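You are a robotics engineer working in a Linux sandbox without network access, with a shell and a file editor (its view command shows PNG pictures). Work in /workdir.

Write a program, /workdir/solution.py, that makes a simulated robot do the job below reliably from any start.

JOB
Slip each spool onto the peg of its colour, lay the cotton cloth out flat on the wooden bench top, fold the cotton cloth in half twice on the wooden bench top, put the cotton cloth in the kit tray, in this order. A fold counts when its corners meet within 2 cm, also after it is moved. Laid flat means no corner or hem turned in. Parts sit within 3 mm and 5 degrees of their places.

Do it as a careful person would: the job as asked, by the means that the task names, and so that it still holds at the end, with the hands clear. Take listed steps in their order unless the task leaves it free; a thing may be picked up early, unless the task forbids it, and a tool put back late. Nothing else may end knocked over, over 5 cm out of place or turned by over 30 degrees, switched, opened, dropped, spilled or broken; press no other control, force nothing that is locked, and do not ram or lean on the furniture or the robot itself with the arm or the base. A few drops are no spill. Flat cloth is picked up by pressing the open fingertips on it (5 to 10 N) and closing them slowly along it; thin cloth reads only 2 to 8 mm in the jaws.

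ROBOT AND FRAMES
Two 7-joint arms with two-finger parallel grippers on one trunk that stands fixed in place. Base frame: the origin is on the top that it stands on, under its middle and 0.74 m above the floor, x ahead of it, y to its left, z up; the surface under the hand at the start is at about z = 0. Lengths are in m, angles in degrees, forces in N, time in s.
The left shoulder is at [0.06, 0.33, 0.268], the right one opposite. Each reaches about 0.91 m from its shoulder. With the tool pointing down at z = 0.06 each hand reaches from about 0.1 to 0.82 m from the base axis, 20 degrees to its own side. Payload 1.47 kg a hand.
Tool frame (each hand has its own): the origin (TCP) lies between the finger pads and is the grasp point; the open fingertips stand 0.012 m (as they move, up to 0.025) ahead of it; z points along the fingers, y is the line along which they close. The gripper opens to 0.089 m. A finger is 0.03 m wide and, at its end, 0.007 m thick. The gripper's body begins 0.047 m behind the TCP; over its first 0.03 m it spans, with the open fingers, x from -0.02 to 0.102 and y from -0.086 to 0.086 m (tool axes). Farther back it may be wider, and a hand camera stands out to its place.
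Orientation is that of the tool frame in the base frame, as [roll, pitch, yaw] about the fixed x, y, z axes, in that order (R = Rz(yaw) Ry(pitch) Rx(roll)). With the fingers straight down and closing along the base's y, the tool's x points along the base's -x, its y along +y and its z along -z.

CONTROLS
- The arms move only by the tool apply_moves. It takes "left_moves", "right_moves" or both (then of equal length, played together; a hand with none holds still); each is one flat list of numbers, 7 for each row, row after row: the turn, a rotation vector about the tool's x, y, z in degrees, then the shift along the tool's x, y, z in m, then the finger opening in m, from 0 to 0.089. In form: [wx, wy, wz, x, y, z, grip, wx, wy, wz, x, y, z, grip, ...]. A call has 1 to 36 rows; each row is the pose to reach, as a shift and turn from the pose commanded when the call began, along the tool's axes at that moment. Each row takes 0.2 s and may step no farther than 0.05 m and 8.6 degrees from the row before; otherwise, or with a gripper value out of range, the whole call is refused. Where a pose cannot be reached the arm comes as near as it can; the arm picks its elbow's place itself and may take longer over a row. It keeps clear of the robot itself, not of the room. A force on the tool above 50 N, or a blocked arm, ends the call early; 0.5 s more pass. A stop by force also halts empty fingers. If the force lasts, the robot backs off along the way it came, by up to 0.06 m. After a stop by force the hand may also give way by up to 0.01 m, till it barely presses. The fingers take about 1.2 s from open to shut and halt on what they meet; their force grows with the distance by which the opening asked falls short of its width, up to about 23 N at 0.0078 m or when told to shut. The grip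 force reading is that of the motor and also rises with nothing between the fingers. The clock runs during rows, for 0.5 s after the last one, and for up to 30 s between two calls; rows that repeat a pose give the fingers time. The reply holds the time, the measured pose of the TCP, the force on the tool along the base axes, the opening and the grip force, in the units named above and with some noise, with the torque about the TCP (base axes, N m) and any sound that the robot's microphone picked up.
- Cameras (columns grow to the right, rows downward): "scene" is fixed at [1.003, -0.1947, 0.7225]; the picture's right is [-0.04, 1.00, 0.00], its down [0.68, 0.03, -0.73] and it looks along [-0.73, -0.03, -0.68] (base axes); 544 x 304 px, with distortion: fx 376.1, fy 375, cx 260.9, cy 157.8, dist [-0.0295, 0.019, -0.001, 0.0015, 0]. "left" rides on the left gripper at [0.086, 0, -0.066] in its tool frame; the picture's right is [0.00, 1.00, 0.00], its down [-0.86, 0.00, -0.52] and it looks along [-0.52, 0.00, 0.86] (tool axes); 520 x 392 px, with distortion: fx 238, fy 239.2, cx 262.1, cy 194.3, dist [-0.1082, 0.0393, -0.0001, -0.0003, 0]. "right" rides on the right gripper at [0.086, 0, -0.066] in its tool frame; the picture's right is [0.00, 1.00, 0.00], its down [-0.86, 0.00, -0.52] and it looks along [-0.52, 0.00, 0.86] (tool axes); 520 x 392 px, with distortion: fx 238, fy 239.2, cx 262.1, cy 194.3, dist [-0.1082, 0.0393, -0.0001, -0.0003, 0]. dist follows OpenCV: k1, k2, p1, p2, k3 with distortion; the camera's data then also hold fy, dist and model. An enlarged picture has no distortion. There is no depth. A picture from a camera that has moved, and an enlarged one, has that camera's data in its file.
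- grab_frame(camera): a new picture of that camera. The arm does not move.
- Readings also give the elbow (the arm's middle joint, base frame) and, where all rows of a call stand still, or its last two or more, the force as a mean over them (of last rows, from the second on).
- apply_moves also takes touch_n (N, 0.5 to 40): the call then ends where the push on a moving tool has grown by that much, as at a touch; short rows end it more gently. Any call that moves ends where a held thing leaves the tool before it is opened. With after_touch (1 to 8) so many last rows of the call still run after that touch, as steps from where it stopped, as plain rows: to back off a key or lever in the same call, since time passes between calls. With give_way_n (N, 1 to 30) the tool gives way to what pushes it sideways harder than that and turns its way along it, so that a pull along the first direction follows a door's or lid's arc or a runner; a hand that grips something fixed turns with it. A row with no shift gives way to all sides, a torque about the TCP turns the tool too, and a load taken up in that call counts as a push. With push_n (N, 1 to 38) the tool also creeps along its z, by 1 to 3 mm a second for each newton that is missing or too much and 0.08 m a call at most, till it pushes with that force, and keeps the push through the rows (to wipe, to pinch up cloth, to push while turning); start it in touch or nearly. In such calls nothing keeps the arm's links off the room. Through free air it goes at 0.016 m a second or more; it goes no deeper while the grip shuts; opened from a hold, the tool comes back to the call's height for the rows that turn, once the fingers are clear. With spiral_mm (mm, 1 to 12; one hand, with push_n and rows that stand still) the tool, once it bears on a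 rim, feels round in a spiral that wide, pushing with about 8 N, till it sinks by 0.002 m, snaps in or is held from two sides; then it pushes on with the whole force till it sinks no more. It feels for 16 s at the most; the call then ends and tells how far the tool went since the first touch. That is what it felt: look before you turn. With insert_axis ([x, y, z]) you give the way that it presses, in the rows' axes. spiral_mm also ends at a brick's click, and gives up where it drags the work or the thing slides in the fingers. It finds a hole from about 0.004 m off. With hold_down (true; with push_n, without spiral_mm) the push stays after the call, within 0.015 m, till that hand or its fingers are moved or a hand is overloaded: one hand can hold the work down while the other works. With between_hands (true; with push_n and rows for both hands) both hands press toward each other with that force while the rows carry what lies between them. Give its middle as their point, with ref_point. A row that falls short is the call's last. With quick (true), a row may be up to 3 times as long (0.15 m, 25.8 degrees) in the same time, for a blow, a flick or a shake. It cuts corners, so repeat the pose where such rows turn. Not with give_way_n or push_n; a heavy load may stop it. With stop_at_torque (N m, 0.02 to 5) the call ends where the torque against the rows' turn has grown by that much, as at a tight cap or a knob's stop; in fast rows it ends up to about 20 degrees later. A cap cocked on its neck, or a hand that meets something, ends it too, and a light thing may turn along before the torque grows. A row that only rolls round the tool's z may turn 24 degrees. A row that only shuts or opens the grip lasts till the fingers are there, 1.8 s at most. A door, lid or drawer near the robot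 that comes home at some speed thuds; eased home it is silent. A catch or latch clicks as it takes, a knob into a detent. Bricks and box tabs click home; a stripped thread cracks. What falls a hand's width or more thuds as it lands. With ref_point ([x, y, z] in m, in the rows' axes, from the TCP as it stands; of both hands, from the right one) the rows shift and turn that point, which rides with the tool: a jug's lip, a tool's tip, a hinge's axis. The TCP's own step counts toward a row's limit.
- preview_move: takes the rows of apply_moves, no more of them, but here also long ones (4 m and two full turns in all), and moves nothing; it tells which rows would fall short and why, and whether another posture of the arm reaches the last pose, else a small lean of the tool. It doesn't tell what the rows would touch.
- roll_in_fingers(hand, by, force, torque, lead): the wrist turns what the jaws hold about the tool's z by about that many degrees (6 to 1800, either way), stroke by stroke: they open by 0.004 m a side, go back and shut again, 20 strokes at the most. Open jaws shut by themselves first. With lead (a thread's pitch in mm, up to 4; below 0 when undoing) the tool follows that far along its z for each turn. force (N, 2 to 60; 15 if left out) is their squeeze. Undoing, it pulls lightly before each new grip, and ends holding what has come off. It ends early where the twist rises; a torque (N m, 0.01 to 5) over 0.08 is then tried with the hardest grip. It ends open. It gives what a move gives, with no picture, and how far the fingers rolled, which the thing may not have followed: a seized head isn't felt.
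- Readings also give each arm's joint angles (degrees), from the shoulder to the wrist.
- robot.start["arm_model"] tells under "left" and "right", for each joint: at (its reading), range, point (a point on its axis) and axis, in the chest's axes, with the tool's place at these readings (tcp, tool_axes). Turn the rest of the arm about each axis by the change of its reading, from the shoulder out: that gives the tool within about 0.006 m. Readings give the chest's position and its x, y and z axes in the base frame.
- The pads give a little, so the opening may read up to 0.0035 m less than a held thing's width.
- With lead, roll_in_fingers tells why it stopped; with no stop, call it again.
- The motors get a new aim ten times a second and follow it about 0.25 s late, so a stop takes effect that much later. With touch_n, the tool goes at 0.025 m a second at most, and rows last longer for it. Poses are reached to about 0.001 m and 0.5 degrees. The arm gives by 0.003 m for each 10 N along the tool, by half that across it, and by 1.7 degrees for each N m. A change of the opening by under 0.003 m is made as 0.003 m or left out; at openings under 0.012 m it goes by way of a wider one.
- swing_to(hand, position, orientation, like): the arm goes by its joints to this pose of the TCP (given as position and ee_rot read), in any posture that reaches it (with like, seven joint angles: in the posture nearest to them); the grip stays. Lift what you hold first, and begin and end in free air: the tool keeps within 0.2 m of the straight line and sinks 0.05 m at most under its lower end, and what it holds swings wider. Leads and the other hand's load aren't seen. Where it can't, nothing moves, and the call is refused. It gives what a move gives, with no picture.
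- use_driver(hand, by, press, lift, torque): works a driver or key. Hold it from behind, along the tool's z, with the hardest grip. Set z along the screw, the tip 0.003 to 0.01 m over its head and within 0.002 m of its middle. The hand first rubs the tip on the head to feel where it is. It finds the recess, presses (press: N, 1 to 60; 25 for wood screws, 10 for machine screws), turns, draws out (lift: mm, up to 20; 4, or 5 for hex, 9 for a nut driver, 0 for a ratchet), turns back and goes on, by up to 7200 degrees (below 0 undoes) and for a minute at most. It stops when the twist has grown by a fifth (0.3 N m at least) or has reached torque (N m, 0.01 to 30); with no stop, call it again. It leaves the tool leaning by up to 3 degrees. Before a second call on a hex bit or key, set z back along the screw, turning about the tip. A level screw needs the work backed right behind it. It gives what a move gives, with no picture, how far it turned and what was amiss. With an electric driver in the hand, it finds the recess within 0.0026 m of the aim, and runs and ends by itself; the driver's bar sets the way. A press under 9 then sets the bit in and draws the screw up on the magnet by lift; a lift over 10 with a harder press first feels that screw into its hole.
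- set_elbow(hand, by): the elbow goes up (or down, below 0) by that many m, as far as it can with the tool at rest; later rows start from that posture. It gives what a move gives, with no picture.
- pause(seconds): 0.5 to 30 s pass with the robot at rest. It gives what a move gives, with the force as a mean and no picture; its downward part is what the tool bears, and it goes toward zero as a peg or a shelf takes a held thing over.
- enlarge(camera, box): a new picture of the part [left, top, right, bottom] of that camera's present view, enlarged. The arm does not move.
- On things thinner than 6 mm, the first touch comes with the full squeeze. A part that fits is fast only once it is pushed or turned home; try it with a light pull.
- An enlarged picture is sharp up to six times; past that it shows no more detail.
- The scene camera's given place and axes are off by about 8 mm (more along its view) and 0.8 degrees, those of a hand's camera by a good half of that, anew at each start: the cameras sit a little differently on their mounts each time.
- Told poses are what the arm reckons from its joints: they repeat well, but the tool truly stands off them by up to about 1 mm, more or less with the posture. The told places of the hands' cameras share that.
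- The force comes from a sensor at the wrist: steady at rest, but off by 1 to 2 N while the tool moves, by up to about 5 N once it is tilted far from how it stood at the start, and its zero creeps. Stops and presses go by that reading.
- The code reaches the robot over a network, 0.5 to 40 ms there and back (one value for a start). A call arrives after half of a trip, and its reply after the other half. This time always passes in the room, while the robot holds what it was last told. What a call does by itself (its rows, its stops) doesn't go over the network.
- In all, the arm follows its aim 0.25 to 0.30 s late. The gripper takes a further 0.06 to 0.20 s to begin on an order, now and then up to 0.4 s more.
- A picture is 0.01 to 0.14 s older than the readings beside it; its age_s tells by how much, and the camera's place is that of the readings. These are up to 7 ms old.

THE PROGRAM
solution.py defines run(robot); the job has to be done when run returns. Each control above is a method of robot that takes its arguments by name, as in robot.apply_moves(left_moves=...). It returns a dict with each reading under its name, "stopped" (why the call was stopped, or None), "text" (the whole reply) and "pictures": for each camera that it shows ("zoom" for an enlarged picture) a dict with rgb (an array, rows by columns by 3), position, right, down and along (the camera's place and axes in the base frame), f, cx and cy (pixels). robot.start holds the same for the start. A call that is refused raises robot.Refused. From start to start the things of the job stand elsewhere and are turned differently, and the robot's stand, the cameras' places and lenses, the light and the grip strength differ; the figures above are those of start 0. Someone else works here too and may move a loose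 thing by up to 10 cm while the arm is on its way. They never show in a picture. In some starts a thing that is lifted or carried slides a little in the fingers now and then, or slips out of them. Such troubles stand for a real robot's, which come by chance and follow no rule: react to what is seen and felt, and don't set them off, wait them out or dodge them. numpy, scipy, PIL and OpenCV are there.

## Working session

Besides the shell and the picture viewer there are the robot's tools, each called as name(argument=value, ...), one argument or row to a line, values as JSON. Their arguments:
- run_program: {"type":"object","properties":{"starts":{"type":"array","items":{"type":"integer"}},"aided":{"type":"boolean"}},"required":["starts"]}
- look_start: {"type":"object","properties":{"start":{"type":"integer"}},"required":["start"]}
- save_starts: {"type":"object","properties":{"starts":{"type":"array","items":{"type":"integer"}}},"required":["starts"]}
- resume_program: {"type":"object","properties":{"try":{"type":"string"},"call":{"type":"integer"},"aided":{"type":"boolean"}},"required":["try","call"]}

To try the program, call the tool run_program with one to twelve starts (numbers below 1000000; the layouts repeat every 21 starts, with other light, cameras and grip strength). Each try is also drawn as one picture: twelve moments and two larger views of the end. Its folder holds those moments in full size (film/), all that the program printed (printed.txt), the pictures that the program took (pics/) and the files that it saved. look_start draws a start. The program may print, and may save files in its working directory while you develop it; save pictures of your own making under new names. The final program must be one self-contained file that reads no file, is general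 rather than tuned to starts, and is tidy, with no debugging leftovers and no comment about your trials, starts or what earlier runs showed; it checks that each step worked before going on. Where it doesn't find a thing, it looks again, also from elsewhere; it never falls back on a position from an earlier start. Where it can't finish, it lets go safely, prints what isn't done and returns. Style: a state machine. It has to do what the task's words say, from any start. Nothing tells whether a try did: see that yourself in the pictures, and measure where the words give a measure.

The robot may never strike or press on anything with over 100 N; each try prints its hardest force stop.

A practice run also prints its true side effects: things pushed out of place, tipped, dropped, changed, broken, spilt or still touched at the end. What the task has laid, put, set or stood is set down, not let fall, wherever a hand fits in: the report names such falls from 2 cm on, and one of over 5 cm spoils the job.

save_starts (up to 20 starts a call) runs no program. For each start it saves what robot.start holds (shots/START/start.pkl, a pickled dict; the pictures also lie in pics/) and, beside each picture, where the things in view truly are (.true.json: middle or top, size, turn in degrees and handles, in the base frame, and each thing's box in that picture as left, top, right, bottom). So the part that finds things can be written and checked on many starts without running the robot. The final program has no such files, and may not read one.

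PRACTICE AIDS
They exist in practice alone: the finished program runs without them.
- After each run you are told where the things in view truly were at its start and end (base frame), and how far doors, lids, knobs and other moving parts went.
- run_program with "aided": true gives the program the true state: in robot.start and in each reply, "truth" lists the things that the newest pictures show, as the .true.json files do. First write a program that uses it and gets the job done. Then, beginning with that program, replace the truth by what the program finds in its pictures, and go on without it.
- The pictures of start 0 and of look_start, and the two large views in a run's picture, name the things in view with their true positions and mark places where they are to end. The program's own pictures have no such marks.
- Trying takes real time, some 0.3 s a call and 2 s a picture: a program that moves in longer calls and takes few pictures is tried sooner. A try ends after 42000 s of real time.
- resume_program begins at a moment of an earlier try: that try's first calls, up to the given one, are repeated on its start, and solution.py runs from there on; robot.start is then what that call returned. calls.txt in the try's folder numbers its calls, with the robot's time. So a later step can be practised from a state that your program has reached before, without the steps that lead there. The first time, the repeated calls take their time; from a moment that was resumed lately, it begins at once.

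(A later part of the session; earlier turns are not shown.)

run_program(
  starts=[3,5,7,10,11,12,16,0,6,8,13,14],
  aided=true,
)

```text
start 3: the program ran to its end; ended at 503 s after 270 calls; force stops 0; side effects: none; picture: runs/056_start3/film.png
truly, at the start (base frame, m): twine spool middle [0.243, 0.301, 0.027], turned 67.0 degrees; twine spool middle [0.339, 0.271, 0.027], turned 67.0 degrees; twine spool middle [0.303, 0.417, 0.027], turned 67.0 degrees; twine spool middle [0.385, 0.354, 0.027], turned 67.0 degrees; cotton cloth middle [0.315, -0.363, 0.024], its own corners [[0.258, -0.474, 0.001], [0.327, -0.406, 0.024], [0.368, -0.386, 0.001], [0.221, -0.314, 0.001]], 21% lying open; wooden bench top top [0.218, 0.18, 0.0], turned 90.0 degrees; kit tray top [0.32, 0.333, 0.006], turned -113.0 degrees; kit tray middle [0.349, 0.321, 0.025], turned -113.0 degrees
truly, at the end (base frame, m): twine spool middle [0.243, 0.301, 0.027], turned 67.0 degrees; twine spool middle [0.353, 0.249, 0.023], turned -15.0 degrees; twine spool middle [0.303, 0.417, 0.027], turned 67.0 degrees; twine spool middle [0.414, 0.172, 0.041], turned 24.0 degrees; cotton cloth middle [0.315, -0.363, 0.024], its own corners [[0.258, -0.474, 0.001], [0.327, -0.406, 0.024], [0.368, -0.386, 0.001], [0.221, -0.314, 0.001]], 21% lying open; wooden bench top top [0.218, 0.18, 0.0], turned 90.0 degrees; kit tray top [0.32, 0.333, 0.006], turned -113.0 degrees; kit tray middle [0.349, 0.321, 0.025], turned -113.0 degrees

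start 5: the program ran to its end; ended at 310 s after 196 calls; force stops 0; side effects: none; picture: runs/056_start5/film.png
truly, at the start (base frame, m): twine spool middle [0.446, 0.281, 0.027], turned -173.0 degrees; twine spool middle [0.423, 0.378, 0.027], turned -173.0 degrees; twine spool middle [0.316, 0.273, 0.027], turned -173.0 degrees; twine spool middle [0.328, 0.376, 0.027], turned -173.0 degrees; cotton cloth middle [0.253, -0.3, 0.022], its own corners [[0.219, -0.426, 0.018], [0.294, -0.336, 0.008], [0.326, -0.326, 0.008], [0.195, -0.239, 0.001]], 23% lying open; wooden bench top top [0.218, 0.23, 0.0], turned 90.0 degrees; kit tray top [0.379, 0.331, 0.006], turned 7.0 degrees; kit tray middle [0.375, 0.362, 0.025], turned 7.0 degrees
truly, at the end (base frame, m): twine spool middle [0.298, 0.493, 0.032], turned -97.0 degrees; twine spool middle [0.331, 0.485, 0.027], turned -150.0 degrees; twine spool middle [0.411, 0.512, 0.037], turned -89.0 degrees; twine spool middle [0.45, 0.5, 0.027], turned -160.0 degrees; cotton cloth middle [0.253, -0.3, 0.022], its own corners [[0.219, -0.426, 0.018], [0.294, -0.336, 0.008], [0.326, -0.326, 0.008], [0.195, -0.239, 0.001]], 23% lying open; wooden bench top top [0.218, 0.23, 0.0], turned 90.0 degrees; kit tray top [0.38, 0.332, 0.006], turned 7.0 degrees; kit tray middle [0.376, 0.363, 0.025], turned 7.0 degrees

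start 7: the program ran to its end; ended at 404 s after 240 calls; force stops 0; side effects: none; picture: runs/056_start7/film.png
truly, at the start (base frame, m): twine spool middle [0.463, 0.205, 0.027], turned -132.0 degrees; twine spool middle [0.382, 0.264, 0.027], turned -132.0 degrees; twine spool middle [0.369, 0.114, 0.027], turned -132.0 degrees; twine spool middle [0.311, 0.2, 0.027], turned -132.0 degrees; cotton cloth middle [0.285, -0.361, 0.022], its own corners [[0.199, -0.453, 0.001], [0.303, -0.394, 0.001], [0.412, -0.392, 0.008], [0.206, -0.273, 0.001]], 29% lying open; wooden bench top top [0.218, 0.13, 0.0], turned 90.0 degrees; kit tray top [0.38, 0.199, 0.006], turned 48.0 degrees; kit tray middle [0.356, 0.22, 0.025], turned 48.0 degrees
truly, at the end (base frame, m): twine spool middle [0.202, 0.235, 0.027], turned -147.0 degrees; twine spool middle [0.241, 0.279, 0.027], turned -136.0 degrees; twine spool middle [0.272, 0.305, 0.03], turned -107.0 degrees; twine spool middle [0.322, 0.369, 0.027], turned -96.0 degrees; cotton cloth middle [0.285, -0.361, 0.022], its own corners [[0.199, -0.453, 0.001], [0.303, -0.394, 0.001], [0.412, -0.392, 0.008], [0.206, -0.273, 0.001]], 29% lying open; wooden bench top top [0.218, 0.13, 0.0], turned 90.0 degrees; kit tray top [0.38, 0.197, 0.006], turned 48.0 degrees; kit tray middle [0.357, 0.218, 0.025], turned 48.0 degrees

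start 10: the program ran to its end; ended at 424 s after 252 calls; force stops 0; side effects: none; picture: runs/056_start10/film.png
truly, at the start (base frame, m): twine spool middle [0.357, 0.366, 0.027], turned -21.0 degrees; twine spool middle [0.331, 0.269, 0.027], turned -21.0 degrees; twine spool middle [0.475, 0.311, 0.027], turned -21.0 degrees; twine spool middle [0.416, 0.226, 0.027], turned -21.0 degrees; cotton cloth middle [0.227, -0.374, 0.025], its own corners [[0.157, -0.471, 0.001], [0.246, -0.443, 0.018], [0.344, -0.434, 0.002], [0.171, -0.297, 0.001]], 24% lying open; kit tray top [0.392, 0.29, 0.006], turned 159.0 degrees; kit tray middle [0.381, 0.261, 0.025], turned 159.0 degrees
truly, at the end (base frame, m): twine spool middle [0.426, 0.098, 0.027], turned 1.0 degrees; twine spool middle [0.37, 0.12, 0.027], turned -47.0 degrees; twine spool middle [0.313, 0.141, 0.027], turned -51.0 degrees; twine spool middle [0.257, 0.162, 0.027], turned -67.0 degrees; cotton cloth middle [0.227, -0.374, 0.025], its own corners [[0.157, -0.471, 0.001], [0.246, -0.443, 0.018], [0.344, -0.434, 0.002], [0.171, -0.297, 0.001]], 24% lying open; wooden bench top top [0.218, 0.13, 0.0], turned 90.0 degrees; kit tray top [0.398, 0.279, 0.006], turned 159.0 degrees; kit tray middle [0.387, 0.249, 0.025], turned 159.0 degrees

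start 11: the program ran to its end; ended at 364 s after 216 calls; force stops 0; side effects: none; picture: runs/056_start11/film.png
truly, at the start (base frame, m): twine spool middle [0.465, 0.252, 0.027], turned 161.0 degrees; twine spool middle [0.489, 0.35, 0.027], turned 161.0 degrees; twine spool middle [0.346, 0.304, 0.027], turned 161.0 degrees; twine spool middle [0.402, 0.391, 0.027], turned 161.0 degrees; cotton cloth middle [0.314, -0.249, 0.024], its own corners [[0.254, -0.363, 0.001], [0.33, -0.295, 0.026], [0.389, -0.289, 0.011], [0.25, -0.18, 0.001]], 22% lying open; wooden bench top top [0.218, 0.23, 0.0], turned 90.0 degrees; kit tray top [0.428, 0.327, 0.006], turned -19.0 degrees; kit tray middle [0.438, 0.357, 0.025], turned -19.0 degrees
truly, at the end (base frame, m): twine spool middle [0.398, 0.508, 0.027], turned 164.0 degrees; twine spool middle [0.454, 0.488, 0.027], turned 174.0 degrees; twine spool middle [0.51, 0.468, 0.027], turned -178.0 degrees; twine spool middle [0.567, 0.447, 0.027], turned -63.0 degrees; cotton cloth middle [0.314, -0.249, 0.024], its own corners [[0.254, -0.363, 0.001], [0.33, -0.295, 0.026], [0.389, -0.289, 0.011], [0.25, -0.18, 0.001]], 22% lying open; wooden bench top top [0.218, 0.23, 0.0], turned 90.0 degrees; kit tray top [0.429, 0.328, 0.006], turned -19.0 degrees; kit tray middle [0.439, 0.358, 0.025], turned -19.0 degrees

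start 12: the program ran to its end; ended at 344 s after 212 calls; force stops 0; side effects: none; picture: runs/056_start12/film.png
truly, at the start (base frame, m): twine spool middle [0.453, 0.334, 0.027], turned -102.0 degrees; twine spool middle [0.353, 0.344, 0.027], turned -102.0 degrees; twine spool middle [0.417, 0.208, 0.027], turned -102.0 degrees; twine spool middle [0.324, 0.253, 0.027], turned -102.0 degrees; cotton cloth middle [0.312, -0.343, 0.026], its own corners [[0.224, -0.427, 0.013], [0.313, -0.405, 0.001], [0.407, -0.431, 0.004], [0.303, -0.241, 0.001]], 24% lying open; kit tray top [0.384, 0.287, 0.006], turned 78.0 degrees; kit tray middle [0.353, 0.293, 0.025], turned 78.0 degrees
truly, at the end (base frame, m): twine spool middle [0.212, 0.229, 0.027], turned -137.0 degrees; twine spool middle [0.224, 0.288, 0.027], turned 86.0 degrees; twine spool middle [0.236, 0.347, 0.027], turned -76.0 degrees; twine spool middle [0.248, 0.406, 0.027], turned -95.0 degrees; cotton cloth middle [0.312, -0.343, 0.026], its own corners [[0.224, -0.427, 0.013], [0.313, -0.405, 0.001], [0.407, -0.431, 0.004], [0.303, -0.241, 0.001]], 24% lying open; wooden bench top top [0.218, 0.18, 0.0], turned 90.0 degrees; kit tray top [0.385, 0.286, 0.006], turned 78.0 degrees; kit tray middle [0.354, 0.292, 0.025], turned 78.0 degrees

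start 16: the program ran to its end; ended at 418 s after 243 calls; force stops 0; side effects: none; picture: runs/056_start16/film.png
truly, at the start (base frame, m): twine spool middle [0.522, 0.371, 0.027], turned -109.0 degrees; twine spool middle [0.424, 0.394, 0.027], turned -109.0 degrees; twine spool middle [0.469, 0.251, 0.027], turned -109.0 degrees; twine spool middle [0.383, 0.308, 0.027], turned -109.0 degrees; cotton cloth middle [0.28, -0.369, 0.024], its own corners [[0.223, -0.485, 0.004], [0.303, -0.405, 0.005], [0.37, -0.404, 0.027], [0.203, -0.293, 0.001]], 26% lying open; kit tray top [0.447, 0.334, 0.006], turned 71.0 degrees; kit tray middle [0.417, 0.344, 0.025], turned 71.0 degrees
truly, at the end (base frame, m): twine spool middle [0.267, 0.3, 0.027], turned -121.0 degrees; twine spool middle [0.266, 0.335, 0.032], turned 176.0 degrees; twine spool middle [0.307, 0.415, 0.027], turned -82.0 degrees; twine spool middle [0.46, 0.333, 0.023], turned 90.0 degrees; cotton cloth middle [0.28, -0.369, 0.024], its own corners [[0.223, -0.485, 0.004], [0.303, -0.405, 0.005], [0.37, -0.404, 0.027], [0.203, -0.293, 0.001]], 26% lying open; wooden bench top top [0.217, 0.18, 0.0], turned 90.0 degrees; kit tray top [0.447, 0.334, 0.006], turned 71.0 degrees; kit tray middle [0.417, 0.344, 0.025], turned 71.0 degrees

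start 0: the program ran to its end; ended at 339 s after 206 calls; force stops 0; side effects: none; picture: runs/056_start0/film.png
truly, at the start (base frame, m): twine spool middle [0.4, 0.128, 0.027], turned -14.0 degrees; twine spool middle [0.386, 0.028, 0.027], turned -14.0 degrees; twine spool middle [0.524, 0.087, 0.027], turned -14.0 degrees; twine spool middle [0.476, -0.004, 0.027], turned -14.0 degrees; cotton cloth middle [0.206, -0.63, 0.023], its own corners [[0.118, -0.717, 0.009], [0.224, -0.697, 0.001], [0.267, -0.711, 0.032], [0.175, -0.555, 0.001]], 27% lying open; wooden bench top top [0.217, -0.12, 0.0], turned 90.0 degrees; kit tray top [0.444, 0.057, 0.006], turned 166.0 degrees; kit tray middle [0.437, 0.026, 0.025], turned 166.0 degrees
truly, at the end (base frame, m): twine spool middle [0.488, -0.119, 0.027], turned -31.0 degrees; twine spool middle [0.43, -0.103, 0.027], turned -21.0 degrees; twine spool middle [0.371, -0.088, 0.027], turned -41.0 degrees; twine spool middle [0.314, -0.073, 0.027], turned -105.0 degrees; cotton cloth middle [0.206, -0.63, 0.023], its own corners [[0.118, -0.717, 0.009], [0.224, -0.697, 0.001], [0.267, -0.711, 0.032], [0.175, -0.555, 0.001]], 27% lying open; wooden bench top top [0.217, -0.12, 0.0], turned 90.0 degrees; kit tray top [0.441, 0.058, 0.006], turned 165.0 degrees; kit tray middle [0.433, 0.027, 0.025], turned 165.0 degrees

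start 6: the program ran to its end; ended at 359 s after 222 calls; force stops 0; side effects: none; picture: runs/056_start6/film.png
truly, at the start (base frame, m): twine spool middle [0.376, 0.237, 0.027], turned 150.0 degrees; twine spool middle [0.416, 0.329, 0.027], turned 150.0 degrees; twine spool middle [0.268, 0.31, 0.027], turned 150.0 degrees; twine spool middle [0.339, 0.385, 0.027], turned 150.0 degrees; cotton cloth middle [0.23, -0.342, 0.025], its own corners [[0.204, -0.465, 0.001], [0.276, -0.387, 0.001], [0.287, -0.361, 0.003], [0.178, -0.259, 0.001]], 24% lying open; wooden bench top top [0.167, 0.18, 0.0], turned 90.0 degrees; kit tray top [0.352, 0.318, 0.006], turned -30.0 degrees; kit tray middle [0.368, 0.345, 0.025], turned -30.0 degrees
truly, at the end (base frame, m): twine spool middle [0.354, 0.499, 0.027], turned -165.0 degrees; twine spool middle [0.406, 0.468, 0.027], turned 139.0 degrees; twine spool middle [0.459, 0.438, 0.027], turned -6.0 degrees; twine spool middle [0.511, 0.408, 0.027], turned -20.0 degrees; cotton cloth middle [0.23, -0.342, 0.025], its own corners [[0.204, -0.465, 0.001], [0.276, -0.387, 0.001], [0.287, -0.361, 0.003], [0.178, -0.259, 0.001]], 24% lying open; wooden bench top top [0.167, 0.18, 0.0], turned 90.0 degrees; kit tray top [0.353, 0.317, 0.006], turned -30.0 degrees; kit tray middle [0.369, 0.344, 0.025], turned -30.0 degrees

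start 8: the program ran to its end; ended at 361 s after 214 calls; force stops 0; side effects: none; picture: runs/056_start8/film.png
truly, at the start (base frame, m): twine spool middle [0.391, 0.236, 0.027], turned 159.0 degrees; twine spool middle [0.418, 0.333, 0.027], turned 159.0 degrees; twine spool middle [0.274, 0.293, 0.027], turned 159.0 degrees; twine spool middle [0.333, 0.377, 0.027], turned 159.0 degrees; cotton cloth middle [0.264, -0.358, 0.026], its own corners [[0.221, -0.457, 0.001], [0.3, -0.385, 0.001], [0.396, -0.385, 0.001], [0.187, -0.276, 0.001]], 27% lying open; wooden bench top top [0.217, 0.18, 0.0], turned 90.0 degrees; kit tray top [0.356, 0.313, 0.006], turned -22.0 degrees; kit tray middle [0.368, 0.342, 0.025], turned -22.0 degrees
truly, at the end (base frame, m): twine spool middle [0.334, 0.493, 0.027], turned -155.0 degrees; twine spool middle [0.441, 0.349, 0.027], turned -151.0 degrees; twine spool middle [0.466, 0.426, 0.031], turned -168.0 degrees; twine spool middle [0.501, 0.426, 0.027], turned 155.0 degrees; cotton cloth middle [0.264, -0.358, 0.026], its own corners [[0.221, -0.457, 0.001], [0.3, -0.385, 0.001], [0.396, -0.385, 0.001], [0.187, -0.276, 0.001]], 27% lying open; wooden bench top top [0.217, 0.18, 0.0], turned 90.0 degrees; kit tray top [0.358, 0.312, 0.006], turned -22.0 degrees; kit tray middle [0.37, 0.341, 0.025], turned -22.0 degrees

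start 13: the program ran to its end; ended at 199 s after 116 calls; force stops 0; side effects: none; picture: runs/056_start13/film.png
truly, at the start (base frame, m): twine spool middle [0.283, 0.325, 0.027], turned 45.0 degrees; twine spool middle [0.361, 0.262, 0.027], turned 45.0 degrees; twine spool middle [0.382, 0.41, 0.027], turned 45.0 degrees; twine spool middle [0.435, 0.322, 0.027], turned 45.0 degrees; cotton cloth middle [0.273, -0.382, 0.024], its own corners [[0.189, -0.459, 0.008], [0.281, -0.423, 0.001], [0.37, -0.452, 0.028], [0.225, -0.333, 0.001]], 25% lying open; wooden bench top top [0.218, 0.18, 0.0], turned 90.0 degrees; kit tray top [0.367, 0.326, 0.006], turned -135.0 degrees; kit tray middle [0.389, 0.304, 0.025], turned -135.0 degrees
truly, at the end (base frame, m): twine spool middle [0.549, 0.269, 0.027], turned 38.0 degrees; twine spool middle [0.505, 0.228, 0.027], turned 44.0 degrees; twine spool middle [0.462, 0.186, 0.027], turned -15.0 degrees; twine spool middle [0.418, 0.146, 0.027], turned 17.0 degrees; cotton cloth middle [0.273, -0.382, 0.024], its own corners [[0.189, -0.459, 0.008], [0.281, -0.423, 0.001], [0.37, -0.452, 0.028], [0.225, -0.333, 0.001]], 25% lying open; wooden bench top top [0.218, 0.18, 0.0], turned 90.0 degrees; kit tray top [0.374, 0.323, 0.006], turned -137.0 degrees; kit tray middle [0.396, 0.3, 0.025], turned -137.0 degrees

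start 14: the program ran to its end; ended at 327 s after 211 calls; force stops 0; side effects: none; picture: runs/056_start14/film.png
truly, at the start (base frame, m): twine spool middle [0.331, 0.387, 0.027], turned 12.0 degrees; twine spool middle [0.361, 0.292, 0.027], turned 12.0 degrees; twine spool middle [0.46, 0.405, 0.027], turned 12.0 degrees; twine spool middle [0.456, 0.302, 0.027], turned 12.0 degrees; cotton cloth middle [0.286, -0.321, 0.022], its own corners [[0.246, -0.44, 0.001], [0.325, -0.354, 0.001], [0.424, -0.346, 0.023], [0.196, -0.218, 0.001]], 28% lying open; wooden bench top top [0.218, 0.13, 0.0], turned 90.0 degrees; kit tray top [0.401, 0.343, 0.006], turned -168.0 degrees; kit tray middle [0.408, 0.312, 0.025], turned -168.0 degrees
truly, at the end (base frame, m): twine spool middle [0.525, 0.203, 0.027], turned -14.0 degrees; twine spool middle [0.467, 0.191, 0.027], turned 3.0 degrees; twine spool middle [0.408, 0.177, 0.027], turned -110.0 degrees; twine spool middle [0.349, 0.165, 0.027], turned -34.0 degrees; cotton cloth middle [0.286, -0.321, 0.022], its own corners [[0.246, -0.44, 0.001], [0.325, -0.354, 0.001], [0.424, -0.346, 0.023], [0.196, -0.218, 0.001]], 28% lying open; wooden bench top top [0.218, 0.13, 0.0], turned 90.0 degrees; kit tray top [0.402, 0.339, 0.006], turned -167.0 degrees; kit tray middle [0.409, 0.308, 0.025], turned -167.0 degrees
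```

```bash
cd /workdir; for s in 3 8 16 7; do echo == $s; grep -E "DROPPED|TAKE|LIFT_OUT|STAND_UP|TROUBLE" runs/056_start$s/log.txt | cut -c1-200 | awk 'NR<=22'; done
```

```text
== 3
DROPPED on purpose
TROUBLE test ['mount_spools:2053', 'mount:1241', 'deliver:1259', '_slip2:2306'] lwall-156
TAKE (0, [463, 262], (240, 150), rack52, [-120.0, 0.0, 0.0], [([464, 262, 73], 90, 61.0)])
LIFT_OUT ([462, 264], [([243, 301, 27], 0, 67.0), ([353, 248, 22], 90, -15.0), ([303, 417, 27], 0, 67.0), ([385, 354, 27], 0, 67.0)])
DROPPED on purpose
TROUBLE test ['mount_spools:2053', 'mount:1241', 'deliver:1259', '_slip2:2306'] lwall-154
TAKE failed (None, [416, 180], range(160, -20, -20), rack52, [80.0, -0.0, -0.0], [([353, 249, 23], 90, -15.0), ([414, 172, 41], 24, 24.0)])
LIFT_OUT failed ([414, 177], [([243, 301, 27], 0, 67.0), ([353, 249, 23], 90, -15.0), ([303, 417, 27], 0, 67.0), ([414, 172, 41], 24, 24.0)])
TROUBLE no safe path ['mount_spools:2050', 'g:2249', 'lift_out:1303', 'g:2249', 'take:1329', 'close_on:1342', 'move:323'] rack52
TAKE failed (None, [416, 180], range(160, -20, -20), rack52, [80.0, 0.0, 0.0], [([353, 249, 23], 90, -15.0), ([414, 172, 41], 24, 24.0)])
LIFT_OUT failed ([414, 178], [([243, 301, 27], 0, 67.0), ([353, 249, 23], 90, -15.0), ([303, 417, 27], 0, 67.0), ([414, 172, 41], 24, 24.0)])
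TROUBLE no safe path ['mount_spools:2050', 'g:2249', 'lift_out:1303', 'g:2249', 'take:1329', 'close_on:1342', 'move:323'] rack52
TAKE failed (None, [416, 180], range(160, -20, -20), rack52, [80.0, -0.0, 0.0], [([353, 249, 23], 90, -15.0), ([414, 172, 41], 24, 24.0)])
LIFT_OUT failed ([415, 177], [([243, 301, 27], 0, 67.0), ([353, 249, 23], 90, -15.0), ([303, 417, 27], 0, 67.0), ([414, 172, 41], 24, 24.0)])
TROUBLE no safe path ['mount_spools:2050', 'g:2249', 'lift_out:1303', 'g:2249', 'take:1329', 'close_on:1342', 'move:323'] rack52
TAKE failed (None, [416, 180], range(160, -20, -20), rack52, [80.0, -0.0, -0.0], [([353, 249, 23], 90, -15.0), ([414, 172, 41], 24, 24.0)])
LIFT_OUT failed ([414, 177], [([243, 301, 27], 0, 67.0), ([353, 249, 23], 90, -15.0), ([303, 417, 27], 0, 67.0), ([414, 172, 41], 24, 24.0)])
TROUBLE no safe path ['mount_spools:2050', 'g:2249', 'lift_out:1303', 'g:2249', 'take:1329', 'close_on:1342', 'move:323'] rack52
TAKE failed (None, [415, 180], range(160, -20, -20), rack52, [80.0, -0.0, 0.0], [([353, 249, 23], 90, -15.0), ([414, 172, 41], 24, 24.0)])
LIFT_OUT failed ([414, 178], [([243, 301, 27], 0, 67.0), ([353, 249, 23], 90, -15.0), ([303, 417, 27], 0, 67.0), ([414, 172, 41], 24, 24.0)])
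TROUBLE no safe path ['mount_spools:2050', 'g:2249', 'lift_out:1303', 'g:2249', 'take:1329', 'close_on:1342', 'move:323'] rack52
TAKE failed (None, [416, 180], range(160, -20, -20), rack52, [80.0, 0.0, -0.0], [([353, 249, 23], 90, -15.0), ([414, 172, 41], 24, 24.0)])
== 8
DROPPED on purpose
TROUBLE test ['mount_spools:2053', 'mount:1241', 'deliver:1259', '_slip2:2306'] lwall-148
TAKE (0, [361, 484], range(160, -20, -20), lwall-145, [160.0, -0.0, -0.0], [])
LIFT_OUT ([359, 484], [([391, 236, 27], 0, 158.0), ([439, 350, 27], 0, -150.0), ([274, 293, 27], 0, 158.0), ([333, 377, 27], 0, 158.0)])
DROPPED on purpose
TROUBLE test ['mount_spools:2053', 'mount:1241', 'deliver:1259', '_slip2:2306'] lwall-0
TAKE failed (None, [472, 411], range(160, -20, -20), rack49, [-79.0, -3.0, 17.0], [([466, 426, 32], 55, -168.0)])
LIFT_OUT failed ([470, 410], [([334, 493, 27], 0, -155.0), ([441, 349, 27], 0, -151.0), ([466, 426, 32], 55, -168.0), ([501, 426, 27], 0, 156.0)])
TROUBLE the fingers did not get hold of the spool ['mount_spools:2050', 'g:2249', 'lift_out:1303', 'g:2249', 'take:1332'] rack49
TAKE failed (None, [473, 410], range(160, -20, -20), rack49, [-79.0, -3.0, 17.0], [([466, 426, 32], 55, -168.0)])
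LIFT_OUT failed ([471, 411], [([334, 493, 27], 0, -155.0), ([441, 349, 27], 0, -151.0), ([466, 426, 32], 55, -168.0), ([501, 426, 27], 0, 156.0)])
TROUBLE the fingers did not get hold of the spool ['mount_spools:2050', 'g:2249', 'lift_out:1303', 'g:2249', 'take:1332'] rack49
TAKE failed (None, [473, 411], range(160, -20, -20), rack49, [-79.0, -3.0, 17.0], [([466, 426, 32], 55, -168.0)])
LIFT_OUT failed ([470, 411], [([334, 493, 27], 0, -155.0), ([441, 349, 27], 0, -151.0), ([466, 426, 32], 55, -168.0), ([501, 426, 27], 0, 156.0)])
TROUBLE the fingers did not get hold of the spool ['mount_spools:2050', 'g:2249', 'lift_out:1303', 'g:2249', 'take:1332'] rack49
TAKE failed (None, [473, 411], range(160, -20, -20), rack49, [-79.0, -3.0, 17.0], [([466, 426, 32], 55, -168.0)])
LIFT_OUT failed ([470, 410], [([334, 493, 27], 0, -155.0), ([441, 349, 27], 0, -151.0), ([466, 426, 32], 55, -168.0), ([501, 426, 27], 0, 156.0)])
TROUBLE the fingers did not get hold of the spool ['mount_spools:2050', 'g:2249', 'lift_out:1303', 'g:2249', 'take:1332'] rack49
TAKE failed (None, [473, 411], range(160, -20, -20), rack49, [-79.0, -3.0, 16.0], [([466, 426, 32], 55, -168.0)])
LIFT_OUT failed ([471, 411], [([334, 493, 27], 0, -155.0), ([441, 349, 27], 0, -151.0), ([466, 426, 32], 55, -168.0), ([501, 426, 27], 0, 156.0)])
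TROUBLE the fingers did not get hold of the spool ['mount_spools:2050', 'g:2249', 'lift_out:1303', 'g:2249', 'take:1332'] rack49
TAKE failed (None, [473, 410], range(160, -20, -20), rack49, [-79.0, -3.0, 17.0], [([466, 426, 32], 55, -168.0)])
== 16
DROPPED on purpose
TROUBLE test ['mount_spools:2053', 'mount:1241', 'deliver:1259', '_slip2:2306'] lwall-0
DROPPED on purpose
TROUBLE test ['mount_spools:2053', 'mount:1241', 'deliver:1259', '_slip2:2306'] lwall-83
TAKE (0, [314, 445], (126, 36), rack51, [36.0, 0.0, 0.0], [([223, 405, 21], 180, -167.0), ([309, 442, 80], 68, -110.0)])
LIFT_OUT ([309, 444], [([522, 371, 27], 0, -109.0), ([223, 405, 21], 180, -167.0), ([469, 251, 27], 0, -109.0), ([460, 333, 22], 90, 90.0)])
TAKE (24, [224, 403], range(160, -20, -20), lsway-5, [160.0, -23.0, 8.0], [([222, 404, 86], 180, -166.0), ([460, 333, 22], 90, 90.0)])
LIFT_OUT ([225, 405], [([522, 371, 27], 0, -109.0), ([423, 421, 27], 180, -137.0), ([469, 251, 27], 0, -109.0), ([460, 333, 22], 90, 90.0)])
DROPPED on purpose
TROUBLE test ['mount_spools:2053', 'mount:1241', 'deliver:1259', '_slip2:2306'] lwall-0
TAKE failed (None, [274, 338], (204, 114), rack51, [-88.0, -0.0, 17.0], [([266, 335, 32], 127, 176.0), ([460, 333, 23], 90, 90.0)])
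LIFT_OUT failed ([267, 337], [([267, 300, 27], 0, -121.0), ([266, 335, 32], 127, 176.0), ([307, 415, 27], 0, -82.0), ([460, 333, 23], 90, 90.0)])
TROUBLE the fingers did not get hold of the spool ['mount_spools:2050', 'g:2249', 'lift_out:1303', 'g:2249', 'take:1332'] rack51
TAKE failed (None, [274, 338], (204, 114), rack51, [-88.0, -1.0, 17.0], [([266, 335, 32], 127, 176.0), ([460, 333, 23], 90, 90.0)])
LIFT_OUT failed ([267, 336], [([267, 300, 27], 0, -121.0), ([266, 335, 32], 127, 176.0), ([307, 415, 27], 0, -82.0), ([460, 333, 23], 90, 90.0)])
TROUBLE the fingers did not get hold of the spool ['mount_spools:2050', 'g:2249', 'lift_out:1303', 'g:2249', 'take:1332'] rack51
TAKE failed (None, [275, 338], (204, 114), rack51, [-88.0, -1.0, 17.0], [([266, 335, 32], 127, 176.0), ([460, 333, 23], 90, 90.0)])
LIFT_OUT failed ([267, 337], [([267, 300, 27], 0, -121.0), ([266, 335, 32], 127, 176.0), ([307, 415, 27], 0, -82.0), ([460, 333, 23], 90, 90.0)])
TROUBLE the fingers did not get hold of the spool ['mount_spools:2050', 'g:2249', 'lift_out:1303', 'g:2249', 'take:1332'] rack51
TAKE failed (None, [275, 338], (204, 114), rack51, [-88.0, -1.0, 17.0], [([266, 335, 32], 127, 176.0), ([460, 333, 23], 90, 90.0)])
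LIFT_OUT failed ([267, 336], [([267, 300, 27], 0, -121.0), ([266, 335, 32], 127, 176.0), ([307, 415, 27], 0, -82.0), ([460, 333, 23], 90, 90.0)])
TROUBLE the fingers did not get hold of the spool ['mount_spools:2050', 'g:2249', 'lift_out:1303', 'g:2249', 'take:1332'] rack51
== 7
DROPPED on purpose
TROUBLE test ['mount_spools:2053', 'mount:1241', 'deliver:1259', '_slip2:2306'] lwall-10
TAKE (0, [298, 320], range(160, -20, -20), lwall43, [20.0, -0.0, -0.0], [])
LIFT_OUT ([291, 327], [([202, 235, 27], 0, -147.0), ([242, 280, 27], 0, -135.0), ([303, 324, 43], 12, -112.0), ([322, 369, 27], 0, -96.0)])
TAKE (0, [299, 325], range(160, -20, -20), lwall42, [40.0, -0.0, -0.0], [])
LIFT_OUT ([293, 332], [([202, 235, 27], 0, -147.0), ([242, 280, 27], 0, -135.0), ([292, 344, 30], 62, -124.0), ([322, 369, 27], 0, -96.0)])
TAKE (0, [296, 337], (228, 138), lwall-0, [-132.0, 0.0, 0.0], [([296, 340, 77], 75, -128.0)])
LIFT_OUT ([290, 342], [([202, 235, 27], 0, -147.0), ([242, 280, 27], 0, -135.0), ([296, 340, 23], 90, -132.0), ([322, 369, 27], 0, -96.0)])
TAKE (12, [295, 337], (228, 138), lwall73, [-132.0, -8.0, -9.0], [([298, 339, 70], 90, -132.0)])
LIFT_OUT ([290, 340], [([202, 235, 27], 0, -147.0), ([242, 280, 27], 0, -135.0), ([394, 190, 23], 90, 158.0), ([322, 369, 27], 0, -96.0)])
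TAKE (28, [393, 188], (66, 156), lwall-69, [66.0, 11.0, 26.0], [([394, 190, 88], 90, 157.0)])
STAND_UP failed ([394, 188], [([202, 235, 27], 0, -147.0), ([242, 280, 27], 0, -135.0), ([389, 172, 27], 0, 168.0), ([322, 369, 27], 0, -96.0)])
TROUBLE stopped in row 2 (left hand): the held thing left the tool; the commanded pose is now the measured one ['mount_spools:2055', 'g:2249', 'stand_up:1313', 'stand:1356', 'alone:1131', '<genexpr>:1
DROPPED on purpose
TROUBLE test ['mount_spools:2053', 'mount:1241', 'deliver:1259', '_slip2:2306'] lwall-10
TAKE (24, [260, 308], (228, 138), lbench69, [-132.0, -16.0, -18.0], [([260, 309, 69], 90, -131.0)])
LIFT_OUT ([254, 312], [([202, 235, 27], 0, -147.0), ([241, 279, 27], 0, -136.0), ([272, 305, 30], 118, -107.0), ([322, 369, 27], 0, -96.0)])
LIFT_OUT failed ([287, 290], [([202, 235, 27], 0, -147.0), ([241, 279, 27], 0, -136.0), ([272, 305, 30], 118, -107.0), ([322, 369, 27], 0, -96.0)])
TROUBLE the spool is not where it was ['mount_spools:2050', 'g:2249', 'lift_out:1301', 'locate:1296'] lwall-10
LIFT_OUT failed ([286, 290], [([202, 235, 27], 0, -147.0), ([241, 279, 27], 0, -136.0), ([272, 305, 30], 118, -107.0), ([322, 369, 27], 0, -96.0)])
TROUBLE the spool is not where it was ['mount_spools:2050', 'g:2249', 'lift_out:1301', 'locate:1296'] lwall-13
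TAKE failed (None, [287, 289], range(160, -20, -20), lbench71, [-100.0, 3.0, 17.0], [([272, 305, 30], 118, -107.0)])
```

```bash
cd /workdir; sed -n 1342p solution.py; grep -n "\.open(" src/*.py; grep -n "\.open(" dev/hooks.py dev/dry.py | head; cat src/g_cloth.py
```

```text
            rig.move({hand: dict(grip=0.0)})
src/g_cloth.py:141:            rig.open(shut, 0.02)


# ---------------------------------------------------------------- laying the cloth flat

Grip = collections.namedtuple('Grip', 'cost way state')
Spot = collections.namedtuple('Spot', 'place outward deeper jaws')
Spot.__doc__ = """Where to pinch, the heading from there out over the hem, the shift for a second try, and the opening of the fingers."""


def middle_of(pair):
    return (pair['left'] + pair['right']) / 2


def abreast(middle, heading, span, z, yaws, **more):
    """Waypoints for both hands, `span` apart along `heading` (from right to left); yaws count from that heading."""
    return {h: dict(p=[*(middle + SIDE[h] * towards(heading) * span / 2), z], yaw=heading + yaws[h], **more) for h in HANDS}


def in_turn(*steps):
    return {hand: [step[hand] for step in steps] for hand in steps[0]}


def both(*ways):
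    return {hand: list(ways) for hand in HANDS}


class Fingers:
    """Pinching cloth up from the bench, sliding it along under pressed fingertips, and letting go of it."""
    JAWS = 0.05
    ONE_LAYER = 0.0014
    GLIDE = 0.028

    def __init__(self, rig, place):
        self.rig, self.place = rig, place

    def grips(self, hand, spot, closing, jaws=JAWS, skews=(0,)):
        """The ways to stand the open fingers on this spot, closing along this heading, each with its cost and the arm's state."""
        found, azimuth = [], self.rig.arm[hand].azimuth(spot)
        for side, skew, lean in itertools.product((90, -90), skews, (0, 12, -12, 24, -24)):
            yaw = closing + side + skew
            way = dict(tip=[*(spot + 0.008 * np.sign(lean) * towards(yaw)), 0.008], yaw=yaw, lean=lean * towards(yaw), grip=jaws)
            pose = self.rig.pose_at(hand, way)
            q = self.rig.posture(hand, pose)
            if q is not None:
                found.append(Grip(abs(lean) / 12 + abs(skew) / 12 + abs(wrap(yaw - azimuth - 180)) / 200, way, (pose, q)))
        return found

    def stances(self, grips):
        """The safe ways to use one of these grips for each hand at once, the cheapest for each set of yaws."""
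        rig, found = self.rig, set()
        for picks in sorted(itertools.product(*grips.values()), key=lambda picks: sum(grip.cost for grip in picks)):
            ways = {hand: grip.way for hand, grip in zip(grips, picks)}
            yaws = tuple(way['yaw'] for way in ways.values())
            if yaws not in found and rig.gap_in({hand: grip.state for hand, grip in zip(grips, picks)}) > -0.003:
                state = rig.stance(self.hover(ways))
                if state and rig.can(self.descent(ways), state=state):
                    found.add(yaws)
                    yield ways

    @staticmethod
    def hover(ways):
        return {hand: at_height(way, 0.075, ease=True) for hand, way in ways.items()}

    @staticmethod
    def descent(ways):
        return {hand: [at_height(way, way['tip'][2] + 0.014), way] for hand, way in ways.items()}

    def pinch(self, ways, deeper):
        """From above these waypoints, pinches the cloth up. A hand that stays empty tries again, shifted by `deeper`."""
        rig = self.rig
        for _ in range(3):
            rig.go(self.descent(ways))
            rig.move({h: [dict(rows=5), dict(grip=0.0)] for h in ways}, push_n=7)
            if any(rig.width(h) > 0.018 for h in ways):
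                rig.move({h: [dict(rows=2, grip=rig.width(h) * (rig.width(h) > 0.018)), dict(grip=0.0)] for h in ways}, push_n=7)
            rig.move({h: dict(by=[0, 0, 0.014], grip=0.0, rows=2) for h in ways})
            ways = {h: dict(way, tip=np.add(way['tip'], [*deeper[h], 0]), grip=way['grip'] + 0.006)
                    for h, way in ways.items() if rig.width(h) < self.ONE_LAYER}
            if not ways:
                return
            rig.move({h: [dict(grip=way['grip']), at_height(way, 0.03)] for h, way in ways.items()})
        raise Trouble('the fingers did not get hold of the cloth')

    def carry(self, ways):
        self.rig.go(ways)
        if any(map(self.rig.empty, ways)):
            raise Trouble('the cloth slipped out of the fingers')

    def slide(self, ways, paths, glides=None):
        """Presses the fingertips on the cloth at these waypoints and takes it along the paths. Returns whether they could.

        Glides are made first, just above the cloth.
        """
        rig, hover = self.rig, self.hover(ways)
        descent = {hand: own + (glides[hand] if glides else []) for hand, own in self.descent(ways).items()}
        paths = {hand: [dict(rows=2), *path, dict(rows=2)] for hand, path in paths.items()}
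        off = {hand: [dict(by=[0, 0, 0.02]), dict(z=0.11, ease=True)] for hand in ways}
        stages = descent, paths, off
        if not (rig.reach(hover, *stages) if len(ways) == 2 else self.place.alone(*hover.popitem(), *stages)):
            return False
        rig.go(descent)
        rig.go(paths, push_n=self.press(ways, 5))
        rig.go(off)
        return True

    def press(self, hands, force):
        """Lets the fingertips sink till they bear on the cloth with this force. Returns what the wrists then read, whose zero creeps."""
        rig = self.rig
        zeros = {hand: np.clip(rig.borne(hand), -2, 2) for hand in hands}
        reading = force + float(np.mean(list(zeros.values())))
        for _ in range(5):
            rig.go({hand: dict(rows=4) for hand in hands}, push_n=reading)
            if all(rig.borne(hand) > zero + 0.6 * (reading - zero) for hand, zero in zeros.items()):
                return reading
        raise Trouble('the fingertips do not bear on the cloth')

    def stroke(self, corners, centre, pull=0.0):
        """Strokes a corner for each of these hands outwards, presses it down and pulls it this far. Returns whether they could."""
        out = {h: unit(corner - centre) for h, corner in corners.items()}
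        grips = {h: self.grips(h, corners[h] + (pull - 0.01) * out[h], bearing(out[h]) + 90, 0.0, (0, 60, -60)) for h in out}
        glides, paths = ({h: [dict(by=[*(length * out[h]), 0], step=step)] for h in out} for length, step in ((self.GLIDE, 0.01), (pull, 0.003)))
        alone = ({h: grip.way} for h in out for grip in sorted(grips[h], key=lambda grip: grip.cost))
        return any(self.slide({h: dict(way, by=[*(-(self.GLIDE + pull) * out[h]), 0]) for h, way in ways.items()}, paths, glides)
                   for ways in (self.stances(grips) if len(out) == 2 else alone))

    def let_go(self, home):
        """Lowers whatever cloth is still held onto the bench, opens the fingers and lifts the hands off."""
        rig = self.rig
        shut = [hand for hand in HANDS if rig.grip[hand] < 0.004]

        def attempt(*choices, **options):
            for ways in choices:
                with contextlib.suppress(Trouble):
                    return rig.move({hand: ways for hand in shut}, **options)

        if shut:
            middle = np.mean([rig.position(hand) for hand in shut], axis=0)
            if middle[2] > 0.12:
                attempt(*([dict(by=[*(share * (home - middle[:2])), 0], ease=True), dict(z=0.08, ease=True)] for share in (1, 0.5, 0)))
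            attempt(dict(z=0.036, step=0.005, ease=True), touch_n=5)
            rig.open(shut, 0.02)
            for hand in shut:
                with contextlib.suppress(Trouble):
                    rig.move({hand: dict(by=-0.04 * rig.axes(hand)[:, 2])})
        rig.rise(HANDS, 0.12)


class Spreading:
    """Hangs the cloth from the corners of a hem and draws it onto the bench till that hem is past the front edge.

    Let go there, the hem falls open by its own weight; then the cloth is slid back onto the bench.
    """
    TAUT = 0.327
    BEYOND = 0.023
    DEPTH = SIZE + 0.014
    THIN = 0.04

    def __init__(self, rig, place, fingers):
        self.rig, self.place, self.fingers = rig, place, fingers
        self.laid = self.drawn = False
        self.area, self.stale = 0.0, 0
        self.dice = np.random.default_rng(0)

    def lanes(self):
        return self.place.lanes(self.DEPTH, SIZE / 2)

    def home(self):
        return np.array([self.rig.front - self.DEPTH / 2, self.lanes()[0]])

    def expect_layers(self):
        """After a fold that failed, the corners of the outline are several layers thick, so a fresh grip comes first."""
        self.area, self.stale = SIZE ** 2, 4

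    @staticmethod
    def spot(corner, first):
        """The spot for the first or the second corner of a hem."""
        bisector, turn = bearing(corner.inward + corner.onward), 45 if first else -45
        inset = 0.014 if corner.clean > 0.4 else 0.022
        return Spot(corner.place + inset * towards(bisector - turn) + (Fingers.JAWS / 2 + 0.005) * towards(bisector + turn),
                    bisector + turn + 180, 0.005 * towards(bisector), Fingers.JAWS)

    def top_layer(self, cloth):
        """Two spots some way apart within the outline, for light pinches that take only what lies on top."""
        inner = cloth.inner(0.022)
        axis = np.linalg.eigh(np.cov(cloth.outline.T))[1][:, 1]
        for turn in (0, 40, -40) if len(inner) else ():
            along, aside = towards(bearing(axis) + turn), self.dice.uniform(-0.06, 0.06)
            places = [inner[np.linalg.norm(inner - cloth.centre - aside * perp(along) - k * along, axis=1).argmin()] for k in (-0.115, 0.115)]
            yield [Spot(place, bearing(along) - 90, 0.004 * unit(cloth.centre - place), self.THIN) for place in places]

    def choices(self, cloth):
        """Pairs of spots to hang the cloth from, as (worth, first, second), the best first.

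        A nearly flat cloth is taken by its worst corners. The longer it has not opened up, the more a fresh grip is worth.
        """
        def sideways(a, b):
            forward, sideward = perp(unit(a.place - b.place))
            return 0.3 * self.laid * (abs(sideward) - max(forward, 0))

        nearly = cloth.area > (0.85 if self.stale else 0.96) * SIZE ** 2
        hems = nearly and cloth.flawed_hems() or cloth.hems()
        pairs = [(worth + sideways(a, b), self.spot(a, True), self.spot(b, False)) for worth, a, b in hems]
        if self.stale and not nearly:
            pairs += [(1 + 0.6 * self.stale, *spots) for spots in self.top_layer(cloth)]
        return sorted((pair for pair in pairs if max(spot.place[0] for spot in pair[1:]) < self.rig.front - 0.005), key=lambda pair: -pair[0])

    def spread(self, cloth, skip):
        """Lays the cloth by the likeliest pair of spots; if both hands cannot get at it, draws one corner nearer."""
        self.stale = 0 if cloth.area > self.area + 0.01 else self.stale + 1
        self.area = cloth.area
        pairs = self.choices(cloth)
        for worth, a, b in pairs[skip:7]:
            if self.drawn or self.laid or skip or worth > pairs[0][0] - 0.25:
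                if dist(a.place, b.place) > 0.15 and any(self.lay_by(*share) for share in self.shares(a, b)):
                    self.stale = -1 if a.jaws == self.THIN else self.stale
                    return
        home, pulls = self.home(), []
        for _, a, b in sorted(cloth.hems(), key=lambda hem: -hem[0])[:1]:
            ends = self.shares(a, b)[0][1]
            for hand in sorted(HANDS, key=lambda h: -self.awkward(h, ends[h].place)):
                pulls.append((ends[hand], ends[hand] is a, home + [-0.02, 0.14 * SIDE[hand]]))
        pulls += [(corner, True, home) for corner in sorted(cloth.corners(), key=lambda corner: -corner.clean)]
        pulls.sort(key=lambda pull: unit(pull[2] - pull[0].place) @ unit(pull[0].place - cloth.centre) < -0.1)
        if not any(self.draw(*pull) for pull in pulls if pull[0].place[0] < self.rig.front):
            raise Trouble('no corner of the cloth is in reach')

    def awkward(self, hand, place):
        return self.place.strain(hand, place, 0.26, 0.6) + self.place.strain(OTHER[hand], place, 0.28, np.inf)

    @staticmethod
    def shares(a, b):
        """The ways to share out the ends of a hem between the hands, each with the heading that the hem then faces."""
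        leftwards = unit(b.place - a.place)[1]
        ways = [(leftwards + 0.35, 0, dict(left=b, right=a)), (-leftwards - 0.35, 180, dict(left=a, right=b))]
        return [way[1:] for way in sorted(ways, key=lambda way: -way[0]) if way[0] > -0.95]

    def hoist(self, ways, middle, span, yaws):
        """From these pinches up into the hang, turning the line between the hands on the way."""
        tips = {h: np.array(ways[h]['tip'][:2]) for h in HANDS}
        heading = 90 + wrap(bearing(tips['left'] - tips['right']) - 90)
        first, last = np.array([*middle_of(tips), heading, dist(*tips.values())]), np.array([*middle, 90, span])
        steps = [{h: dict(z=0.1, grip=0.0, ease=True) for h in HANDS}]
        for share in np.linspace(0, 1, 3 + int(abs(heading - 90) / 40))[1:]:
            x, y, turned, apart = first + share * (last - first)
            own = {h: yaws[h] - (1 - share) * wrap(yaws[h] + heading - ways[h]['yaw']) for h in HANDS}
            steps.append(abreast(np.array([x, y]), turned, apart, 0.1 + 0.275 * share ** 0.6, own, lean=(0, 0), ease=True))
        return in_turn(*steps)

    def lay_by(self, facing, spots):
        """Lays the cloth by these two spots. Returns whether the hands could get at them.

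        Only a cloth that hangs wide and long is let go past the edge: a bunched one could pull itself off the bench.
        """
        rig, fingers = self.rig, self.fingers
        span = np.clip(dist(spots['left'].place, spots['right'].place) - 0.008, 0.155, 0.29)
        grips = {h: fingers.grips(h, spot.place, spot.outward, spot.jaws, (0, 25, -25)) for h, spot in spots.items()}
        stretch = {'left': dict(by=[0, 0.345 - span, 0], ease=True)}
        off = both(dict(grip=0.03, rows=3), dict(by=[0.012, 0, 0.035], step=0.015), dict(z=0.11, ease=True))
        for ways, lane in ((ways, lane) for ways in itertools.islice(fingers.stances(grips), 14) for lane in self.lanes()[:7:3]):
            yaws = {h: ways[h]['yaw'] + facing - spots[h].outward - 90 for h in HANDS}
            hang = self.hoist(ways, [rig.front - 0.27, lane + (span - self.TAUT) / 2], span, yaws)
            stages = fingers.descent(ways), hang, stretch, self.lay_path(lane, yaws, self.TAUT, self.BEYOND), off
            if rig.reach(fingers.hover(ways), *stages):
                break
        else:
            return False
        fingers.pinch(ways, {h: spot.deeper for h, spot in spots.items()})
        fingers.carry(hang)
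        for force in (1.2, 2.5):
            if span < 0.3:
                rig.move({'left': dict(by=[0, 0.345 - span, 0], ease=True)}, touch_n=force)
                span = dist(rig.position('left'), rig.position('right'))
        depths = self.depths(span, yaws)
        ample = span * np.median(depths) > 0.65 * SIZE ** 2 or span > 0.32 and self.area > 0.55 * SIZE ** 2
        ends = (self.BEYOND, -0.07) if ample else (-0.07, -0.12)
        paths = [self.lay_path(lane, yaws, span - 0.003, beyond, lean, depths.max(), nearest)
                 for beyond in ends for nearest in np.linspace(rig.front - self.DEPTH, 0.285, 4) for lean in (22, 10)]
        fingers.carry(next((path for path in paths if rig.can(path, off)), paths[0]))
        rig.move(off)
        self.place.cloth_at, self.laid, self.drawn = np.array([rig.front - 0.15, lane]), True, False
        return True

    def depths(self, span, yaws):
        """How far down the held cloth hangs, from hand to hand. If the fixed camera sees it edge on, it is first turned towards that camera."""
        def turned(angle):
            centre = middle[:2] + [span / 2 * abs(towards(angle)[1]), 0]
            return abreast(centre, 90 + angle, span - 0.004, 0.375, yaws, lean=(0, 0), step=0.02, ease=True)

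        rig, view = self.rig, self.place.eyes.scene()
        middle = middle_of({h: rig.position(h) for h in HANDS})
        aside = bearing(view.position - middle)
        for angle in np.copysign((40, 30, 20), aside) if 60 < abs(aside) < 125 else ():
            if rig.can(turned(angle), turned(0)):
                self.fingers.carry(in_turn(turned(angle), dict.fromkeys(HANDS, dict(rows=8))))
                view = self.place.eyes.scene()
                break
        return hanging_depths(view, *(rig.position(h) + fingertips(rig.pose(h)) for h in HANDS))

    def lay_path(self, lane, yaws, span, beyond, lean=22, depth=SIZE, nearest=0.285):
        """From the hang down onto the bench, till the fingertips are this far beyond its front edge.

        The lowest hem touches down as far back as it can, so that it trails and is not buried under the rest.
        """
        def at(x, z, lean, **more):
            return abreast(np.array([x, lane]), 90, span, z, yaws, lean=(lean, 0), ease=True, **more)

        end = self.rig.front + beyond - 0.009
        start, top = max(end - 0.345, nearest), np.clip(depth + 0.04, 0.2, 0.365)
        return in_turn(at(start, top, 0, step=0.025), at(start, top, 0, rows=6), at(start + 0.02, top - 0.03, 0, step=0.02),
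                       at(start + 0.07, top - 0.06, 0, step=0.025), at(end - 0.03, 0.075, lean, step=0.035), at(end, 0.032, lean, step=0.015))

    def draw(self, corner, first, target):
        """Draws a corner towards the target with one hand."""
        rig, fingers = self.rig, self.fingers
        inward = unit(corner.inward + corner.onward)
        spots = [self.spot(corner, first)[:2], self.spot(corner, not first)[:2], (corner.place + 0.03 * inward, bearing(inward) + 90)]
        t = unit(target - corner.place)
        end = corner.place + t * np.clip(0.6 * dist(target, corner.place), 0.1, 0.28)
        turn = np.clip(wrap(bearing(t) - bearing(-inward)), -50, 50)
        options = [(grip.cost + 0.5 * rank, hand, grip.way) for rank, spot in enumerate(spots) for hand in HANDS for grip in fingers.grips(hand, *spot)]
        for (_, hand, way), share in itertools.product(sorted(options, key=lambda option: option[0]), (1, 0)):
            yaw = way['yaw'] + share * turn
            path = {hand: [dict(z=0.07, grip=0.0, step=0.02, ease=True),
                           dict(p=[*(end - 0.04 * t), 0.07], yaw=yaw, lean=(0, 0), step=0.025, ease=True),
                           dict(p=[*end, 0.031], step=0.02, ease=True)]}
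            if self.place.alone(hand, fingers.hover({hand: way})[hand], fingers.descent({hand: way}), path):
                fingers.pinch({hand: way}, {hand: 0.005 * inward})
                rig.go(path)
                rig.move({hand: [dict(grip=0.025, rows=2), dict(z=0.11, ease=True)]})
                self.place.cloth_at, self.laid, self.drawn = (self.place.cloth_at + end) / 2, False, True
                return True
        return False

    def hauls(self, cloth):
        """How far each of the rear corners has to go back for the whole cloth to fit on the bench."""
        ahead = np.array([cloth.outline[np.argmax(cloth.outline @ [-1, SIDE[h]]), 0] for h in HANDS]) - self.rig.front + self.DEPTH
        return dict(zip(HANDS, ahead if np.ptp(ahead) < 0.04 else [ahead.mean()] * 2))

    def haul(self, cloth):
        """Slides a cloth that hangs over the front edge back onto the bench, by its rear corners."""
        rig, shifts = self.rig, self.hauls(cloth)
        extra = max(0.015 - min(shifts.values()), 0)
        for inset, turn in itertools.product((0.025, 0.045), (0, 60, -60)):
            inner, ways, paths = cloth.inner(inset), {}, {}
            for h in HANDS if len(inner) else ():
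                spot, by = inner[np.argmax(inner @ [-1, SIDE[h]])], [-shifts[h] - extra, 0.002 * SIDE[h]]
                yaw = rig.arm[h].azimuth(spot) + 180 + SIDE[h] * turn
                leans = [rig.arm[h].ease(np.array([*place, 0.03, yaw, 0, 0, 0]), 21)[4:6] for place in (spot, spot + by)]
                ways[h] = dict(tip=[*spot, 0.008], yaw=yaw, lean=max(leans, key=np.linalg.norm), grip=0.012)
                paths[h] = [dict(by=[*by, 0], step=0.008)]
            if ways and any(self.fingers.slide({h: ways[h] for h in hands}, {h: paths[h] for h in hands})
                            for hands in [HANDS] + [[h] for h in HANDS] * (inset > 0.03 and turn < 0)):
                self.place.cloth_at = self.place.cloth_at - [sum(shifts.values()) / 4, 0]
                return
        raise Trouble('the rear of the cloth is out of reach')

    def smooth(self, corners, singly):
        """Strokes the curl out of the corners, if possible two at a time. Those of the shorter diagonal are drawn apart, to square the cloth."""
        long, short = sorted((corners[::2], corners[1::2]), key=lambda ends: -dist(*ends))
        for ends, pull in ((long, 0.0), (short, min(0.7 * (dist(*long) - dist(*short)) + 0.002, 0.012))):
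            ends = sorted(ends, key=lambda corner: -corner[1])
            if singly or not self.fingers.stroke(dict(zip(HANDS, ends)), corners.mean(0), pull):
                for corner in ends:
                    any(self.fingers.stroke({hand: corner}, corners.mean(0)) for hand in HANDS[::-1])
```

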